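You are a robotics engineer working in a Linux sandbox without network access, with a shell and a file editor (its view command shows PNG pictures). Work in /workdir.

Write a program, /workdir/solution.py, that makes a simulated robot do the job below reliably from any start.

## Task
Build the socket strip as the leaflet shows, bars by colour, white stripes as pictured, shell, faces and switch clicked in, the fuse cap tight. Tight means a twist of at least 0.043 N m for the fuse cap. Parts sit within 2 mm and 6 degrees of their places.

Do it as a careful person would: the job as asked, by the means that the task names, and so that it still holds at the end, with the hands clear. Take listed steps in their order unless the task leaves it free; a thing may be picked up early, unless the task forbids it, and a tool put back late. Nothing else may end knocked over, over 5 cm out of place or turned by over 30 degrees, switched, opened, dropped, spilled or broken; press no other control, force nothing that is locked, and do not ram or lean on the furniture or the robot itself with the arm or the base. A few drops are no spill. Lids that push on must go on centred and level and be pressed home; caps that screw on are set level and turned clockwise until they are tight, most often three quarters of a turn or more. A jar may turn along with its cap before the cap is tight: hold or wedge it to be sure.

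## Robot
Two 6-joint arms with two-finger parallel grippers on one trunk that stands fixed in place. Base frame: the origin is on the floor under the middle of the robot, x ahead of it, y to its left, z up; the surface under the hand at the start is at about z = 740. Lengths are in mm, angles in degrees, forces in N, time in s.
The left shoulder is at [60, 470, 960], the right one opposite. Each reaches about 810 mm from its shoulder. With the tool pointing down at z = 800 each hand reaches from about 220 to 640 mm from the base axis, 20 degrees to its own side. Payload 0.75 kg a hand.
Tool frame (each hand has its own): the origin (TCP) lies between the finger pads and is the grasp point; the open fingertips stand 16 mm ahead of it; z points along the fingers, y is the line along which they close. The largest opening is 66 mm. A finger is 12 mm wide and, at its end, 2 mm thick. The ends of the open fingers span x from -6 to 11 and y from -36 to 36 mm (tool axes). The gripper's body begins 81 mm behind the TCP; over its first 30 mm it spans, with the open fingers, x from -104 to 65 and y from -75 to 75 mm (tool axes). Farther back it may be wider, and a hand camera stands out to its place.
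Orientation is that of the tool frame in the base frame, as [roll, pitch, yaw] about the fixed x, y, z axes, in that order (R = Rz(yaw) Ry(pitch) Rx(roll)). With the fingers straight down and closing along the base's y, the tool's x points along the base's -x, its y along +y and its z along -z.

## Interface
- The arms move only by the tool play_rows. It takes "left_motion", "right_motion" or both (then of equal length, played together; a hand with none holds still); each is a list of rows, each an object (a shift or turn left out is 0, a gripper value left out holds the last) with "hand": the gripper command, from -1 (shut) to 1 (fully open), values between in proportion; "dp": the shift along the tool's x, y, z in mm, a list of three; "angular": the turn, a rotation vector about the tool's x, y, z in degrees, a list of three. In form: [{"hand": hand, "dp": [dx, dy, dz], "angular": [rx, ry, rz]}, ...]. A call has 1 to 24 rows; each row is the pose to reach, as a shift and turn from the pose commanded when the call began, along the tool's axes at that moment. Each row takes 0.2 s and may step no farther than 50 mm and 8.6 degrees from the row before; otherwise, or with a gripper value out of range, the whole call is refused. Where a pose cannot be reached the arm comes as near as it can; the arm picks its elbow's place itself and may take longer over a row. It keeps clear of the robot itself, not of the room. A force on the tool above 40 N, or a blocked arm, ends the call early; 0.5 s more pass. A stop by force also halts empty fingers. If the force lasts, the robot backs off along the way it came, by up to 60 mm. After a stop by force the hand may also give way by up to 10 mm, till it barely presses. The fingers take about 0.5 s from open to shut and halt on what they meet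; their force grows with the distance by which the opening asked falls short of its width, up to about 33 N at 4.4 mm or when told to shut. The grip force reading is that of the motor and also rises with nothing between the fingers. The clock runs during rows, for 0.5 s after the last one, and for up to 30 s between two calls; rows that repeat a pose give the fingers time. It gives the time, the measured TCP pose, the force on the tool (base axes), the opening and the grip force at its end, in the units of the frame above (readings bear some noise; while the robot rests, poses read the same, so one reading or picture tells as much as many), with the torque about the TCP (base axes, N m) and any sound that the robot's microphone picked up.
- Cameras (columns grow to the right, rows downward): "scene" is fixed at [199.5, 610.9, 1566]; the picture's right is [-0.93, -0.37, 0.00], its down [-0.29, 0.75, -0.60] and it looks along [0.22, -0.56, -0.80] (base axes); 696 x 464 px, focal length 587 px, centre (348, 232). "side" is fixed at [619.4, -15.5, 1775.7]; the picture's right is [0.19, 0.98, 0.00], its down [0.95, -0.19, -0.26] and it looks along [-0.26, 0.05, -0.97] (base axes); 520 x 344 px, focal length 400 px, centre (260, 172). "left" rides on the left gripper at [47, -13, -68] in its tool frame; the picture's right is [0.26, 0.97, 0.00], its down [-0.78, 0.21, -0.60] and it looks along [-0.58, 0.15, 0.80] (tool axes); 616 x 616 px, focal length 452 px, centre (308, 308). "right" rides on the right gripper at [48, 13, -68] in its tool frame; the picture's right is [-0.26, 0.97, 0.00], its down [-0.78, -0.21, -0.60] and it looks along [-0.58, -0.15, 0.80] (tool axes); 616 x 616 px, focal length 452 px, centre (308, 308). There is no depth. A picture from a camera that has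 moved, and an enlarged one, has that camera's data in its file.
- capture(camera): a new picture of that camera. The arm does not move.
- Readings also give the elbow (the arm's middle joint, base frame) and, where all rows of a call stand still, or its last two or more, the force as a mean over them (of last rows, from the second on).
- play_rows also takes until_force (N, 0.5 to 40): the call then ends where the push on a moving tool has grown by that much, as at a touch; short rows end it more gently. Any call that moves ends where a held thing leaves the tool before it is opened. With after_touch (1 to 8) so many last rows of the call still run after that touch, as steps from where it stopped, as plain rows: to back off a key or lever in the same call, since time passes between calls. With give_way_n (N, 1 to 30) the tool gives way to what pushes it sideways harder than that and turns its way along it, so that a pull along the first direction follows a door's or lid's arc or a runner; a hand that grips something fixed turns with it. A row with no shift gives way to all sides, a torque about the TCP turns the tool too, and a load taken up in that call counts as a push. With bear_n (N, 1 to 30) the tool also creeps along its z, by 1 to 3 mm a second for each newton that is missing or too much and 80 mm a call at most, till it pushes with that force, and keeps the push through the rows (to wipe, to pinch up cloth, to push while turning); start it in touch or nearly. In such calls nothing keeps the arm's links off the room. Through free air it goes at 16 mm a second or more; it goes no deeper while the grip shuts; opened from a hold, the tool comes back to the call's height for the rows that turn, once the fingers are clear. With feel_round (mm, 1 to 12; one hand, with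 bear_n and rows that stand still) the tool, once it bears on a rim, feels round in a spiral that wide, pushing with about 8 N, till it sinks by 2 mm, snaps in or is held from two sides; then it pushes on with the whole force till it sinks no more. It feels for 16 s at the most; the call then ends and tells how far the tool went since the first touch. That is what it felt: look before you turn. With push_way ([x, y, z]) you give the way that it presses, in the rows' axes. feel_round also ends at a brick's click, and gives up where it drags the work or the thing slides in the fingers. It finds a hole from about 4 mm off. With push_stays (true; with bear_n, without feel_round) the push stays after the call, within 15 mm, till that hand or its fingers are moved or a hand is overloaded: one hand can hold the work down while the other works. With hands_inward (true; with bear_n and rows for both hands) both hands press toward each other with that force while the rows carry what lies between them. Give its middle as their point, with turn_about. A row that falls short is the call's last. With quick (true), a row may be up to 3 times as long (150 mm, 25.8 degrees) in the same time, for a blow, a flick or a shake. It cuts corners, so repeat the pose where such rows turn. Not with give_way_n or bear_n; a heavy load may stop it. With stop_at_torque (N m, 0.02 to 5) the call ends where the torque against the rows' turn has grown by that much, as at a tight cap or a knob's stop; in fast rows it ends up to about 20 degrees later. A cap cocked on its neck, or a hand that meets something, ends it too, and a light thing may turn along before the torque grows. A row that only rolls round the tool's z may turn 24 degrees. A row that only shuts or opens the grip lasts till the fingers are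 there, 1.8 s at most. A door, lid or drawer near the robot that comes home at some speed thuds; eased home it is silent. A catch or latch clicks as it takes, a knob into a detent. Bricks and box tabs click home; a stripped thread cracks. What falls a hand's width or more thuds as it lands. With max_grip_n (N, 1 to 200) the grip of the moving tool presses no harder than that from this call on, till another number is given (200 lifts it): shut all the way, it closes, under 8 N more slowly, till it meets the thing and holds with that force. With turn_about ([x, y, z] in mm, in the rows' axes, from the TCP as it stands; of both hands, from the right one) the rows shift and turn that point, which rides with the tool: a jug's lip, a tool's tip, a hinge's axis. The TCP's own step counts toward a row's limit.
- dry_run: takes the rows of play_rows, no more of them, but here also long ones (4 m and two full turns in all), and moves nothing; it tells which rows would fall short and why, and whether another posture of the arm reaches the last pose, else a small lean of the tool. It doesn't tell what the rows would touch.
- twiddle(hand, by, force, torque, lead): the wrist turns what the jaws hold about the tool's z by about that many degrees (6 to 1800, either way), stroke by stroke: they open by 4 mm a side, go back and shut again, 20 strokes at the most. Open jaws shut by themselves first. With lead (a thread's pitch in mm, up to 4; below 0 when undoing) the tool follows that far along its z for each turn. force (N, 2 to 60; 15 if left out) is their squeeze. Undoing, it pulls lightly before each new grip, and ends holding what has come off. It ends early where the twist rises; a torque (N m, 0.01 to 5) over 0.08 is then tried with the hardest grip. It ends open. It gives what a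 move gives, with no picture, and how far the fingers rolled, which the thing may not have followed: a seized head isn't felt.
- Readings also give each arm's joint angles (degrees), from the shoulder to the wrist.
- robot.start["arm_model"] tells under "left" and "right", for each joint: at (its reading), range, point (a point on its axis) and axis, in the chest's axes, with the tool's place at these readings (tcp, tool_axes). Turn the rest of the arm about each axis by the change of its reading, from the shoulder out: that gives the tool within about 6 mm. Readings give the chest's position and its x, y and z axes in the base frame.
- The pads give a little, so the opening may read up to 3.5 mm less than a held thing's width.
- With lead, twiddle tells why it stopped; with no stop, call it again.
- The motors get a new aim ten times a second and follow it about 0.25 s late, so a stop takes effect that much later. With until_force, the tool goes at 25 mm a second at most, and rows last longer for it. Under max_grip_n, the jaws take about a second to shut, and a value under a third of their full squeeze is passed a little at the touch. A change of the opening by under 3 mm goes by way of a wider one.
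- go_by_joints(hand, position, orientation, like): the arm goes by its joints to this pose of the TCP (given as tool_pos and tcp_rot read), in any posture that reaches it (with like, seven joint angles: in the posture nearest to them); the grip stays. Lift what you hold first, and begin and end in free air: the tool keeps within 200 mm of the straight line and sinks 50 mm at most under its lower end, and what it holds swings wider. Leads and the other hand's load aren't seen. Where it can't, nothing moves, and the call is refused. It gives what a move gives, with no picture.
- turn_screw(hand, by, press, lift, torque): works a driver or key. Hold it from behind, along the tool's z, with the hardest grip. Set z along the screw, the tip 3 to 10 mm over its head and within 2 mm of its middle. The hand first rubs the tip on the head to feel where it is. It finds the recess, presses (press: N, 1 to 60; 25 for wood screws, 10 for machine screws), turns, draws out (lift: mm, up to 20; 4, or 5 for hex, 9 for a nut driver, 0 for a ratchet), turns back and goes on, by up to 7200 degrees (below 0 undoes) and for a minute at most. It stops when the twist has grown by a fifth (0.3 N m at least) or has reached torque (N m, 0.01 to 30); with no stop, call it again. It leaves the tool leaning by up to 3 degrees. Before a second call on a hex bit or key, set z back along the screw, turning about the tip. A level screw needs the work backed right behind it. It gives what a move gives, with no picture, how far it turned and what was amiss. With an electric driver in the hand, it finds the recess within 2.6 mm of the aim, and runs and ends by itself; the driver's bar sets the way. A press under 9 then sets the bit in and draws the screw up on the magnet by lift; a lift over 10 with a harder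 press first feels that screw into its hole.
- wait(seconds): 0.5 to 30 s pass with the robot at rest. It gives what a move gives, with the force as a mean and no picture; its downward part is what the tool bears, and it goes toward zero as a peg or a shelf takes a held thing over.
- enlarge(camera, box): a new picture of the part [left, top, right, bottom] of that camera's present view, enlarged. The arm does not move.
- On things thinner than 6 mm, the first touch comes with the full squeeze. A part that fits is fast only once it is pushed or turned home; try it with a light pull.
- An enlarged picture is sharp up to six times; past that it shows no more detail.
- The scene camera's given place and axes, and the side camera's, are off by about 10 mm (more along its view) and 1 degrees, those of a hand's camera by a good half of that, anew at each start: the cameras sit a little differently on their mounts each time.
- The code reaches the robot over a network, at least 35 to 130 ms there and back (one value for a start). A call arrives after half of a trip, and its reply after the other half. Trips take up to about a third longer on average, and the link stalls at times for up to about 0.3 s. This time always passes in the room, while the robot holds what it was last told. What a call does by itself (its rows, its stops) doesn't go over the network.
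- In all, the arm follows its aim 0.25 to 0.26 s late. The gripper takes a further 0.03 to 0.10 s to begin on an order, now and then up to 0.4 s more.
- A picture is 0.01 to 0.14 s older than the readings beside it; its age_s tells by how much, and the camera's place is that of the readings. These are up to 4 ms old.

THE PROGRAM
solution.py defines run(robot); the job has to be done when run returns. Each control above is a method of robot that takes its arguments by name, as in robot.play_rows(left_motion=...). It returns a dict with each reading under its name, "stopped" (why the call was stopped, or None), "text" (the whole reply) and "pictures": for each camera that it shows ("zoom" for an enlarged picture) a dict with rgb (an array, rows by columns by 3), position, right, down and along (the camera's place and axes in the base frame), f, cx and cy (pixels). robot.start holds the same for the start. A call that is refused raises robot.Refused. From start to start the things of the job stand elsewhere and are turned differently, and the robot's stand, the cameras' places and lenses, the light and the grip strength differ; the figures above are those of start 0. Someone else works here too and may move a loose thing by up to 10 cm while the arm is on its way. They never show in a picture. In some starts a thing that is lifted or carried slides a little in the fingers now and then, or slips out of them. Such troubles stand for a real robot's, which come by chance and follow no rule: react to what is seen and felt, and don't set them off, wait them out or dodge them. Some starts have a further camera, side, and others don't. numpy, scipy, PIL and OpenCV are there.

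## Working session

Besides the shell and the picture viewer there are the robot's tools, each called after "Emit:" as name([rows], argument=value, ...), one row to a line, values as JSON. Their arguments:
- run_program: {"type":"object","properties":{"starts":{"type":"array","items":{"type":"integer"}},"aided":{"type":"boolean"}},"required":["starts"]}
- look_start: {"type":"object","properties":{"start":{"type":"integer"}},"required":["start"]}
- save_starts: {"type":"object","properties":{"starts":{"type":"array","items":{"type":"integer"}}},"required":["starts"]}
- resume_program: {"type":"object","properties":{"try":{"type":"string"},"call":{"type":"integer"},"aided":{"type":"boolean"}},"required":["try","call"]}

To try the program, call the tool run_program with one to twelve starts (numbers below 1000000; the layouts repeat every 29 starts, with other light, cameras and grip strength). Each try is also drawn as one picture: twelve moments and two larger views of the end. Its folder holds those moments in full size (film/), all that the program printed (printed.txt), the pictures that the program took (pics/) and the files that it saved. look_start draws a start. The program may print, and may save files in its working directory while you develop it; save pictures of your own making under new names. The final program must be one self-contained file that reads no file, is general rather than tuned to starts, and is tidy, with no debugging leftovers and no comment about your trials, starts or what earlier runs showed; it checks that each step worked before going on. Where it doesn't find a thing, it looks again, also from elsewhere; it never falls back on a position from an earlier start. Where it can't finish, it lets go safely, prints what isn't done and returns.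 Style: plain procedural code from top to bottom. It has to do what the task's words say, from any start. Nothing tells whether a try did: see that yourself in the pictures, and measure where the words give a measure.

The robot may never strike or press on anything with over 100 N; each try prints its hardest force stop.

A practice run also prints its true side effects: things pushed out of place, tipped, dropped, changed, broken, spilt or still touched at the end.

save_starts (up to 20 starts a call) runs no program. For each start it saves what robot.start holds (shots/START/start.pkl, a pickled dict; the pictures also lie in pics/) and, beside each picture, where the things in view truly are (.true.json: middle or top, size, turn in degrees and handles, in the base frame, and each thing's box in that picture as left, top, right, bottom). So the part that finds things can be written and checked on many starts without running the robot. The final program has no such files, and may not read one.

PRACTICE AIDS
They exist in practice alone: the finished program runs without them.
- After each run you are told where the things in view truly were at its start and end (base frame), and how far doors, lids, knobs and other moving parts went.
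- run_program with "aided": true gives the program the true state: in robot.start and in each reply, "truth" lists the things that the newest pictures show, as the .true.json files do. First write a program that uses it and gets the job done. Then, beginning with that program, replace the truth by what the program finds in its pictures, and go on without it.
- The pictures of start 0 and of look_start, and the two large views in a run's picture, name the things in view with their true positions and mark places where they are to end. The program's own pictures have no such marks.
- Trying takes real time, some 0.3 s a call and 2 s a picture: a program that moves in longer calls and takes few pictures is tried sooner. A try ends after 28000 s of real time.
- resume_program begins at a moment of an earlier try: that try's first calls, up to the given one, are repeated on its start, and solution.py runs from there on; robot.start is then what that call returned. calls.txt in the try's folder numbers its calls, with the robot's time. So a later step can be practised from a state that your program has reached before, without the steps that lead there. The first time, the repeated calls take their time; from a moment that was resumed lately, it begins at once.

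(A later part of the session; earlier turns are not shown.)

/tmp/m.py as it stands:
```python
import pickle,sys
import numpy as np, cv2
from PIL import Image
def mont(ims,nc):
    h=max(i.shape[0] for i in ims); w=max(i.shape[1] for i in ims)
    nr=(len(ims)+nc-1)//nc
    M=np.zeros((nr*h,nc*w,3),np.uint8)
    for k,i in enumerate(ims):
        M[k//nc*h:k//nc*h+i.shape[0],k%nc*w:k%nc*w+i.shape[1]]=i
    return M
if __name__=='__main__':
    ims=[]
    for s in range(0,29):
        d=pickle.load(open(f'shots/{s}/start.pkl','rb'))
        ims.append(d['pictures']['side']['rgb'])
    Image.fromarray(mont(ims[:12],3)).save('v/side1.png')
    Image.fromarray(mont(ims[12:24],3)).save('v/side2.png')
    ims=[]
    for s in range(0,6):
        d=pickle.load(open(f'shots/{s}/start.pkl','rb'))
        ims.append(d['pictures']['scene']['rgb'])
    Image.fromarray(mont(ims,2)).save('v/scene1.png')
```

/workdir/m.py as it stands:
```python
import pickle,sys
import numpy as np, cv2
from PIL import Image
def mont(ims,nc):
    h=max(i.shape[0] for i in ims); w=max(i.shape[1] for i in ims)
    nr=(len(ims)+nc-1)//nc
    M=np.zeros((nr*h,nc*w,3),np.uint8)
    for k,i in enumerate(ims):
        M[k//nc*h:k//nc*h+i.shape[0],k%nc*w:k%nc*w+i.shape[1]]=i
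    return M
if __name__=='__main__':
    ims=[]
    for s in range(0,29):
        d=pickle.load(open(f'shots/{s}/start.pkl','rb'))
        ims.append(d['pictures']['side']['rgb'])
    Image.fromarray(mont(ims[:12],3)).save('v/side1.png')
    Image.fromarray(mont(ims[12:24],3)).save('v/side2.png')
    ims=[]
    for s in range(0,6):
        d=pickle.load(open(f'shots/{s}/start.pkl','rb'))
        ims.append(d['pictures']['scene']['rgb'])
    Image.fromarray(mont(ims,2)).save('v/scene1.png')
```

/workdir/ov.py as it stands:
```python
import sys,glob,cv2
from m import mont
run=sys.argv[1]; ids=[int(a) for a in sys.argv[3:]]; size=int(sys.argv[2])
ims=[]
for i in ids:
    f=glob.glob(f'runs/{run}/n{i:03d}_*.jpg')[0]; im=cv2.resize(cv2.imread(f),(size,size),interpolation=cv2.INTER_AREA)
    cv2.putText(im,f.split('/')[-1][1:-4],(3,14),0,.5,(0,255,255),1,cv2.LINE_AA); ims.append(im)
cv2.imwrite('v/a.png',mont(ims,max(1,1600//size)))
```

View /workdir/v/a.png

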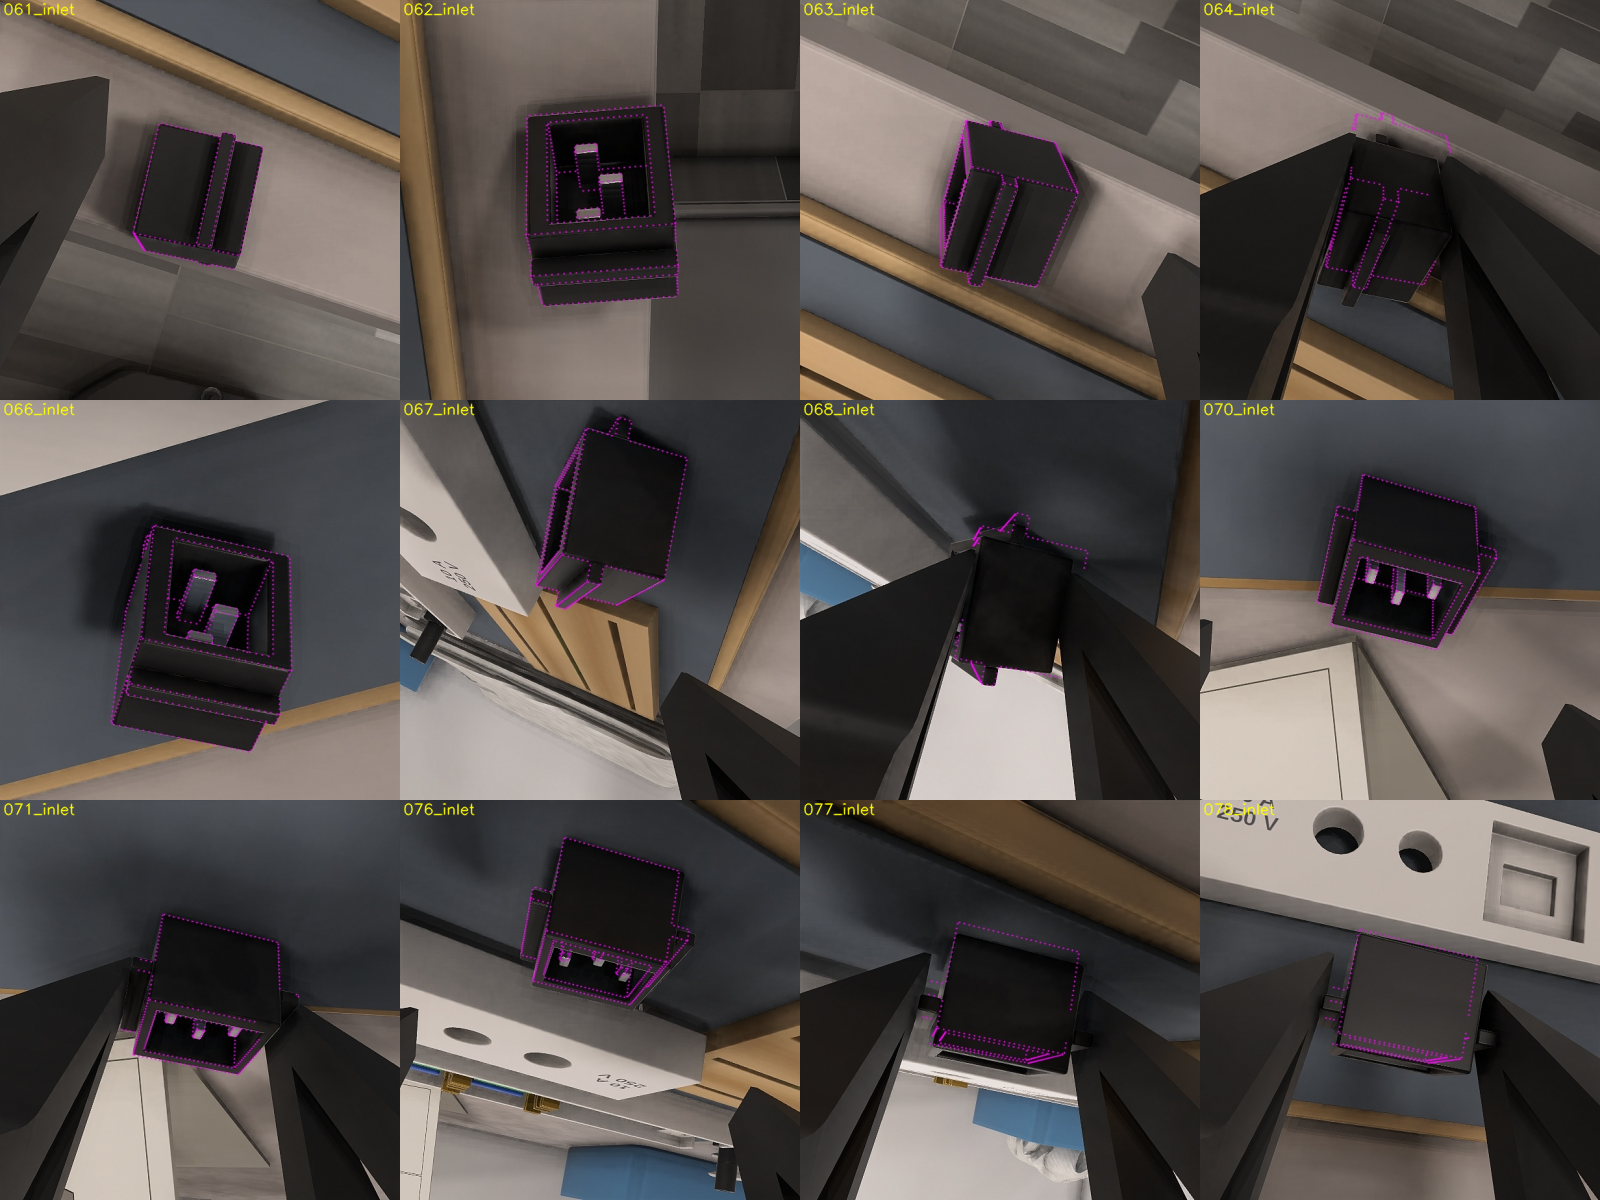

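```bash
cd /workdir; grep -c "heard: pop" runs/*/log.txt | grep -v ":0"; grep -h -o "heard: [a-z ,]*" runs/*/log.txt | sort | uniq -c; awk '/switch direct/{f=1} f{print}' runs/034_start35/log.txt | cut -c1-120 | sed -n '1,32p;205,260p'
```

```text
runs/031_start43/log.txt:1
runs/034_start35/log.txt:1
      2 heard: pop
     27 heard: snap
switch direct right 5.9 t 2136.2
  [196] take_hold switch 0.40 [1.6 0.8 0.3] [ 0.2  0.3 -0. ] sd [0.3 0.1 0.2]
   at grasp [-0.1  0.2 -0.4]
   closed 20.6 22.0 [-0.4  0.  -0.1]
  [197] pick switch 0.17 [ 1.5  1.1 -0.3] [ 0.4 -0.9  0.1] sd [1. 1. 1.]
   in hand 0.17 0.29 change 0.2 [ 0.2 -0.  -0. ] [ 0.1 -0.5 -0.1]
  [198] insert switch 0.29 [ 0.1 -0.3 -0.6] [ 0.3 -0.   0.1] sd [1. 1. 1.]
  [199] sees_strip lower 0.69 [-0.4  0.1  0.1] [ 0.  -0.1 -0.2] sd [0.3 0.7 0.6]
   peck [0. 0. 0.] [ 0.7 -1.5 10.4] [1.  0.3 2.4]
   peck [0. 0. 0.] [ 0.5 -0.3 10.3] [-0.7 -0.2  2.4]
   peck [-0.6  0.2 -0. ] [-1.5 -3.6 10.3] [-1.8 -2.2  1.1]
   peck [-0.6  0.2 -0. ] [ 0.1 -0.1 10.1] [0.5 0.5 2.4]
   peck [-1.   0.1  0. ] [-0.5  0.9 10.2] [-0.3 -0.7  2.8]
   peck [-1.1 -0.1  0. ] [-0.7 -0.4 10.5] [-2.3 -3.8  2.3]
   peck [ 1.3  0.3 -0. ] [ 1.5 -0.9 11.1] [1.2 1.  0.8]
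   peck [-1.5 -0.   0. ] [-2.4  1.5 10.1] [-1.3 -3.1  2.7]
   in hand 0.17 0.3 change 0.2 [ 0.2 -0.1  0. ] [ 0.  -0.1 -0. ]
  [200] insert switch 0.30 [ 0.5 -0.2 -0.9] [ 0.1 -0.   0. ] sd [1. 1. 1.]
  [201] sees_strip lower 0.72 [ 0.  -0.2  0. ] [-0.  -0.1 -0. ] sd [0.3 0.7 0.6]
   peck [0. 0. 0.] [ 0.4 -0.7 10.2] [0.5 1.  1.2]
   peck [-0.4  0.1 -0. ] [-0.5  1.9 10.1] [-3.7 -4.7  4.9]
   peck [-0.4  0.1 -0. ] [ 0.7 -0.7 10.1] [-3.4 -5.1  2.7]
   peck [-0.6  0.2 -0. ] [ 0.6 -0.7 10.1] [-0.6 -0.8  3.1]
   peck [-0.8  0.  -0. ] [-2.4  0.5 10.2] [-4.1 -3.2  4.4]
   peck [-0.6  0.2 -0. ] [-0.  -1.3 10.2] [-4.6 -5.2  3.4]
   peck [-0.6  0.2 -0. ] [-0.4 -0.4 10.3] [ 1.1 -0.3  3.7]
   peck [-0.8  0.2 -0. ] [-1.2  0.7 10.1] [-1.6 -2.2  4.5]
   in hand 0.17 0.3 change 0.3 [ 0.3 -0.   0.1] [ 0.  -0.3 -0. ]
  [202] insert switch 0.30 [-0.2 -0.4 -0.9] [ 0.1 -0.1  0. ] sd [1. 1. 1.]
  [203] sees_strip lower 0.72 [-0.4  0.3  0.1] [ 0. -0.  0.] sd [0.3 0.7 0.6]
   peck [0. 0. 0.] [-0.3 -0.6  9.8] [-2.2 -3.8  3.7]
   peck [ 0.4  0.1 -0. ] [ 1.6 -2.3 10.5] [-3.4 -6.2  3.3]
  [239] pick switch 0.11 [ 2.6 -0.4 -0.4] [-0.5 -0.3 -0. ] sd [1. 1. 1.]
   in hand 0.11 0.28 change 1.8 [-1.1 -0.  -1.2] [ 0.1 -1.  -0.1]
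  [240] insert switch 0.28 [0.2 0.  1.4] [ 0.8  0.  -0. ] sd [1. 1. 1.]
  [241] sees_strip lower 0.72 [-0.2 -0.2  0.2] [ 0.1 -0.   0.1] sd [0.3 0.7 0.6]
   peck [0. 0. 0.] [0.6 0.4 7.7] [-3.7 -4.3  1.2]
      on [ 0.2 -0.3  2.9] [0.1 0.8 1.2]
      * heard: snap
   press 8 [383.7  88.3 810.7] [-1.2  0.4 10.4]
dump switch t 2834.1
  [242] sees_strip lower 0.60 [ 0.2 -0.8  0. ] [ 0.  -0.   0.2] sd [0.6 0.2 1.7]
  [243] sees_strip lower 0.71 [ 0.1  0.1 -0.1] [-0.1  0.1  0.1] sd [0.2 0.1 0.5]
  [244] <genexpr> fuse 0.41 [ 0.6 -0.5 -0.2] [ 0.2  1.4 -0. ] sd [1. 1. 1.]
  [245] <genexpr> fuse 0.41 [ 0.6 -0.5 -0.2] [ 0.2  1.4 -0. ] sd [1. 1. 1.]
   gap [41. 30. 28. 29.  6. 14.  6. 11.] -0.1
NEG cap
  [246] sees_strip lower 0.76 [-0.   0.4 -0.3] [-0.2 -0.   0.1] sd [0.2 0.1 0.6]
  [247] sees_strip lower 0.69 [0.2 0.2 0.2] [ 0.2  0.1 -0.2] sd [0.2 0.1 0.5]
  [248] advance cap 0.15 [-0.7  0.3 -1.1] [-1.1 -0.2  0. ] sd [1. 1. 1.]
  [249] advance cap 0.15 [-0.7  0.3 -1.1] [-1.1 -0.2  0. ] sd [1. 1. 1.]
   gap [15. 14. 12.  6. 13. 12. 14. 13.] -0.9
cap direct left inf t 2855.1
carry cap right 0.0 [350.   0. 751.] 60.0 tilt 0.0
  [250] take_hold cap 0.51 [-0.8 -0.4 -0.1] [-0.3 -0.5 -0. ] sd [0.2 0.  0.4]
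   at grasp [ 0.2 -0.1  0.2]
   closed 16.8 17.9 [ 0.   0.2 -0.4]
  [251] pick cap 0.52 [-0.1 -0.   0. ] [ 0.  -2.  -0.1] sd [1. 1. 1.]
   in hand 0.52 0.49 change 0.1 [ 0.   0.1 -0.1] [0.1 0.1 0. ]
  [252] set_down cap 0.49 [-0.1  0.4  0.2] [-0.1  0.1 -0. ] sd [1. 1. 1.]
cap direct left 0.0 t 2888.2
  [253] take_hold cap 0.46 [ 0.3  1.  -0.3] [ 0.7 -0.2 -0. ] sd [0.1 0.2 0.4]
   at grasp [ 0.7 -0.4 -0.6]
   closed 16.6 17.9 [-0.7 -0.1 -0.9]
  [254] pick cap 0.47 [ 0.1  0.2 -0.2] [ 1.2 -0.7  0.1] sd [1. 1. 1.]
   in hand 0.47 0.64 change 0.4 [-0.   0.1  0.3] [-0.1  0.7 -0. ]
  [255] insert cap 0.64 [-0.2 -0.4 -0.7] [-0.7  0.4  0. ] sd [1. 1. 1.]
  [256] sees_strip lower 0.84 [-0.3 -0.2 -0.1] [-0.  0. -0.] sd [0.5 0.6 1.4]
   peck [0. 0. 0.] [ 0.1 -0.3  6. ] [0.7 0.3 1.7]
      on [-0.1 -0.2  2.4] [0.4 0.3 4.6]
   twist 0 40 [ 0.4  0.3 -1.8] [ 0.5 -0.1  1.9] 17.5
   twist 0 46 [ 0.2  0.5 -1.9] [ 0.9 -2.3  0.9] 17.5
   twist 0 59 [-0.1  0.5 -1.8] [ 0.6 -0.2  0.2] 17.5
   twist 0 70 [-0.2  0.3 -2. ] [-0.1  1.3 -1.2] 17.5
   twist 0 -4 [-0.3  0.3 -2.1] [ 0.9 -1.  -0.5] 17.5
   twist 0 9 [-0.2  0.4 -2.1] [ 0.8 -1.6  0.1] 17.5
   twist 1 95 [ 0.4 -0.6 -1.7] [-2.4  2.8  1.2] 17.0
   extra 13
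   twist 1 41 [ 0.9 -1.  -1.8] [-1.1  2.   1.8] 17.0
   twist 1 69 [ 1.3 -1.  -2.1] [-1.4  2.1  1.4] 17.0
   twist 1 46 [ 1.3 -1.2 -2.2] [-2.   2.9  1.4] 17.0
   twist 1 40 [ 1.4 -1.3 -2.4] [-2.4  2.8  1.3] 17.0
   twist 1 69 [ 1.4 -1.4 -2.5] [-1.8  0.7  1.1] 17.0
   twist 2 10 [ 1.2 -1.1 -0.9] [1.  0.2 6.9] 16.9
   twist 2 81 [ 1.3 -1.4 -1. ] [-0.8  0.2  6.4] 16.9
   twist 2 73 [ 0.7 -1.6 -1.2] [-0.1  0.3  5.6] 16.9
   twist 2 50 [ 0.2 -1.4 -1.1] [ 0.  -0.2  6. ] 16.9
   twist 2 53 [-0.2 -1.6 -1.3] [ 0.8 -1.6  5.9] 16.9
```

```bash
cd /workdir; grep -n -B14 -A22 "heard: pop" runs/031_start43/log.txt | cut -c1-140; grep -c "carry lower" runs/03[0-4]*/log.txt; for r in 031_start43 032_start3 034_start35 034_start48; do echo $r; grep -n -E "heard|^dump|carry lower" runs/$r/log.txt | cut -c1-60 | tr -s ' ' | tr '\n' ';'; echo; done
```

```text
121-   closed 55.2 56.0 [-0.1 -0.7  0.1]
122-  [44] look_in_hand upper 0.57 [-0.1 -0.2 -0. ] [-0.1 -0.1 -0. ] sd [0.1 0.1 0.2]
123-  [45] sees_strip lower 0.73 [ 0.3 -0.1  0. ] [ 0.  -0.  -0.1] sd [0.5 0.2 1.3]
124-   peck [0. 0. 0.] [-0.9 -0.5 15.1] [0.5 0.3 0.7]
125-      on [-0.1 -1.   7.4] [0.  0.3 0.7]
126-      on [-0.2 -0.3  3.9] [-3.6  1.6  3.5]
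127-      on [0.8 0.3 1.2] [0.8 0.7 3.2]
128-      * heard: snap
129-   press 8 [546.3 203.7 797. ] [-0.5  0.4 14.3]
130-dump upper t 636.3
131-strip plan -21.116898650069853
132-carry lower left -21.1 [430. -95. 751.] -61.0 tilt 0.0
133-  [46] pick lower 0.73 [-0.  -0.1  0.1] [0.  0.  0.1] sd [0.1 0.1 0.1]
134-   at grasp [-0.8  0.1 -1.9]
135:      * heard: pop
136-   closed 56.0 56.0 [-1.1  0.6 -2.7]
137-  [47] look_in_hand lower 0.37 [-0.4 -0.9 -0.1] [-0.  -0.1 -0. ] sd [0.2 0.2 0.1]
138-  [48] sees_strip lower 0.72 [-0.7 -0.2  0.2] [-0.  -0.   0.1] sd [0.1 0.1 0.1]
139-shutter 1 direct right 0.6 t 680.8
140-  [49] pick shutter 1 0.50 [-0.4 -0.5 -0.2] [ 0.1 -0.2  0.1] sd [0.  0.1 0.4]
141-   at grasp [-0.7 -2.4 -3.6]
142-   at grasp [0.6 0.8 0.8]
143-   closed 14.7 15.0 [ 1.1  1.5 -0.2]
144-  [50] look_in_hand shutter 1 0.40 [ 0.2  0.1 -0.6] [-0.3  0.7 -0.5] sd [0.1 0.1 0.2]
145-  [51] sees_strip lower 0.72 [-0.7  0.6 -0.4] [0.2 0.1 0.1] sd [0.1 0.1 0.2]
146-      * heard: snap
147-   peck [0. 0. 0.] [ 0.8 -0.6  1.3] [-2.2 -3.2  5.8]
148-   peck [-0.2  0.1  0. ] [-0.5 -1.1  1.4] [1.1 1.8 8.5]
149-   peck [-0.1  0.3  0. ] [0.4 0.8 1.6] [-2.8 -2.2  7. ]
150-   peck [-0.2  0.1  0. ] [-0.7 -0.5  1.5] [-1.8 -1.6  7.2]
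151-   peck [-0.1  0.3  0. ] [-0.7  1.8  1.5] [-4.4 -3.8  7.4]
152-   peck [-0.1  0.3  0. ] [ 0.3 -2.1  1.6] [-0.8 -0.5  5.7]
153-   peck [-0.1  0.3  0. ] [ 0.1 -0.8  1.6] [ 0.9 -0.4  6.3]
154-   peck [-0.2  0.5  0. ] [1.2 0.3 1.4] [0.6 0.4 8.3]
155-   peck [-0.3  0.4  0. ] [-1.2 -0.2 -1.3] [0.7 0.  4.2]
156-dump shutter 1 t 748.1
157-shutter 2 direct right 0.0 t 748.1
runs/030_start14/log.txt:0
runs/031_start2/log.txt:1
runs/031_start3/log.txt:0
runs/031_start43/log.txt:3
runs/031_start52/log.txt:1
runs/032_start11/log.txt:1
runs/032_start15/log.txt:1
runs/032_start3/log.txt:1
runs/032_start52/log.txt:0
runs/033_start30/log.txt:0
runs/033_start35/log.txt:0
runs/033_start36/log.txt:0
runs/033_start41/log.txt:0
runs/033_start42/log.txt:0
runs/033_start48/log.txt:0
runs/034_start30/log.txt:0
runs/034_start35/log.txt:2
runs/034_start36/log.txt:0
runs/034_start48/log.txt:1
031_start43
26:dump survey t 246.2;28:carry lower left -8.8 [530. 145. 751.] -106.0 tilt 0.0;36:carry lower left -8.7 [530. 145. 751.] -106.0 tilt 0.0;54:dump brown bar t 387.5;68:dump green bar t 449.1;84:dump blue bar t 500.2;101:dump inlet t 547.6;117:dump holder t 600.4;128: * heard: snap;130:dump upper t 636.3;132:carry lower left -21.1 [430. -95. 751.] -61.0 tilt 0.0;135: * heard: pop;146: * heard: snap;156:dump shutter 1 t 748.1;185:dump shutter 2 t 915.2;198:dump shutter 3 t 964.7;215: * heard: snap;217:dump face 1 t 1061.5;234: * heard: snap;236:dump face 2 t 1127.4;244: * heard: snap;246:dump face 3 t 1159.9;280:dump fuse t 1250.2;308: * heard: snap;310:dump switch t 1409.9;340:dump cap t 1613.5;
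032_start3
27:dump survey t 277.7;40:dump brown bar t 326.9;52:dump green bar t 365.1;64:dump blue bar t 403.6;79:dump inlet t 446.3;92:dump holder t 483.8;104: * heard: snap;106:dump upper t 516.0;108:carry lower left -7.3 [370. 100. 751.] -90.0 tilt 0.0;126:dump shutter 1 t 581.1;138:dump shutter 2 t 619.5;154:dump shutter 3 t 661.2;245: * heard: snap;247:dump face 1 t 1000.8;257: * heard: snap;259:dump face 2 t 1040.8;275: * heard: snap;277:dump face 3 t 1110.0;292:dump fuse t 1158.5;350: * heard: snap;352:dump switch t 1437.4;390:dump cap t 1643.4;
034_start35
31:dump survey t 276.6;33:carry lower left -6.6 [510. 190. 751.] -89.0 tilt 0.0;68:dump brown bar t 383.5;113:dump green bar t 542.2;135:dump blue bar t 601.3;260:dump inlet t 1504.5;282:dump holder t 1550.3;314: * heard: snap;316:dump upper t 1613.9;318:carry lower left -11.8 [400. 55. 751.] -74.0 tilt 0.0;321: * heard: pop;368:dump shutter 1 t 1818.4;377: * heard: snap;384:dump shutter 2 t 1865.5;407:dump shutter 3 t 1945.6;429: * heard: snap;431:dump face 1 t 2002.9;447: * heard: snap;449:dump face 2 t 2041.8;461: * heard: snap;463:dump face 3 t 2076.0;487:dump fuse t 2130.0;704: * heard: snap;706:dump switch t 2834.1;756:dump cap t 3039.4;
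034_start48
34:dump survey t 342.6;103:dump brown bar t 543.1;120:dump green bar t 587.5;141:dump blue bar t 638.3;166:dump inlet t 694.8;225:dump holder t 948.6;239: * heard: snap;241:dump upper t 983.8;243:carry lower left -5.6 [470. 130. 751.] -105.0 tilt 0.0;271:dump shutter 1 t 1062.3;286:dump shutter 2 t 1101.6;302:dump shutter 3 t 1150.5;327: * heard: snap;329:dump face 1 t 1229.2;342: * heard: snap;344:dump face 2 t 1270.5;355: * heard: snap;357:dump face 3 t 1303.2;381:dump fuse t 1357.0;398: * heard: snap;400:dump switch t 1395.8;446:dump cap t 1609.4;
```

```bash
cd /workdir; grep -E "switch (direct|0\.)" runs/034_start48/log.txt runs/032_start3/log.txt runs/031_start43/log.txt | cut -c1-110 | head -30; python ov.py 034_start35 400 196 197 198 199 209 210 211 212 238 239 240 241
```

```text
runs/034_start48/log.txt:examine switch 0.67 [435.3 -51.6 763.3] tilt 0.0 -120.0
runs/034_start48/log.txt:  [4] find_parts switch 0.67 [0. 0. 0.] [-0.  0. -0.] sd [1. 1. 1.]
runs/034_start48/log.txt:  [172] advance switch 0.09 [1.5 0.6 1. ] [1.3 7.1 0. ] sd [1. 1. 1.]
runs/034_start48/log.txt:  [173] advance switch 0.09 [1.5 0.6 1. ] [1.3 7.1 0. ] sd [1. 1. 1.]
runs/034_start48/log.txt:switch direct left 1.7 t 1364.4
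runs/034_start48/log.txt:  [174] take_hold switch 0.46 [-0.5 -0.4 -0.1] [-0.   0.1  0. ] sd [0.2 0.1 0.3]
runs/034_start48/log.txt:  [175] pick switch 0.49 [0.3 0.2 0.1] [ 0.3  0.1 -0.3] sd [1. 1. 1.]
runs/034_start48/log.txt:  [176] insert switch 0.37 [-0.1 -0.3  0.4] [-0.2 -0.1  0. ] sd [1. 1. 1.]
runs/032_start3/log.txt:examine switch 0.57 [ 558.8 -183.8  762. ] tilt 0.0 180.0
runs/032_start3/log.txt:  [3] find_parts switch 0.57 [0. 0. 0.] [ 0. -0.  0.] sd [1. 1. 1.]
runs/032_start3/log.txt:switch direct right 3.8 t 1158.5
runs/032_start3/log.txt:  [95] pick switch 0.45 [-0.5 -0.9 -0.3] [-0.1 -0.4  0. ] sd [0.2 0.1 0.2]
runs/032_start3/log.txt:  [96] insert switch 0.40 [ 2.2  4.3 -0.9] [ 3.6 -2.2  0. ] sd [1. 1. 1.]
runs/032_start3/log.txt:  [98] set_down switch 0.36 [ 0.4  0.  -0.1] [-0.2  0.3  0.1] sd [1. 1. 1.]
runs/032_start3/log.txt:examine switch 0.63 [ 557.2 -185.   762.5] tilt 0.0 -60.0
runs/032_start3/log.txt:  [99] find_parts switch 0.63 [0. 0. 0.] [-0.  0.  0.] sd [1. 1. 1.]
runs/032_start3/log.txt:switch direct right 3.9 t 1215.1
runs/032_start3/log.txt:  [100] pick switch 0.26 [-0.6 -0.9 -0.3] [-0.4 -0.2 -0. ] sd [0.3 0.4 0.6]
runs/032_start3/log.txt:  [101] insert switch 0.38 [ 1.5  3.2 -1.9] [ 2.9 -1.9  0. ] sd [1. 1. 1.]
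runs/032_start3/log.txt:  [103] set_down switch 0.38 [0.1 0.3 0.2] [0.4 0.4 0. ] sd [1. 1. 1.]
runs/032_start3/log.txt:examine switch 0.64 [ 554.4 -182.   761.9] tilt 0.0 -120.0
runs/032_start3/log.txt:  [104] find_parts switch 0.64 [0. 0. 0.] [ 0. -0.  0.] sd [1. 1. 1.]
runs/032_start3/log.txt:switch direct right 3.9 t 1271.8
runs/032_start3/log.txt:  [105] pick switch 0.27 [-0.5 -0.5 -0.2] [-0.4 -0.4 -0. ] sd [0.3 0.3 0.6]
runs/032_start3/log.txt:  [106] insert switch 0.41 [ 2.9  1.9 -2.2] [ 2.7 -2.   0.1] sd [1. 1. 1.]
runs/032_start3/log.txt:  [108] set_down switch 0.38 [-0.3 -0.3  0. ] [0.4 0.6 0.1] sd [1. 1. 1.]
runs/032_start3/log.txt:examine switch 0.65 [ 549.6 -180.7  761.7] tilt 0.0 0.0
runs/032_start3/log.txt:  [109] find_parts switch 0.65 [0. 0. 0.] [ 0. -0. -0.] sd [1. 1. 1.]
runs/032_start3/log.txt:switch direct right 3.9 t 1334.6
runs/032_start3/log.txt:  [110] pick switch 0.29 [-0.5 -0.8 -0.3] [-0.2 -0.5 -0. ] sd [0.3 0.2 0.4]
```

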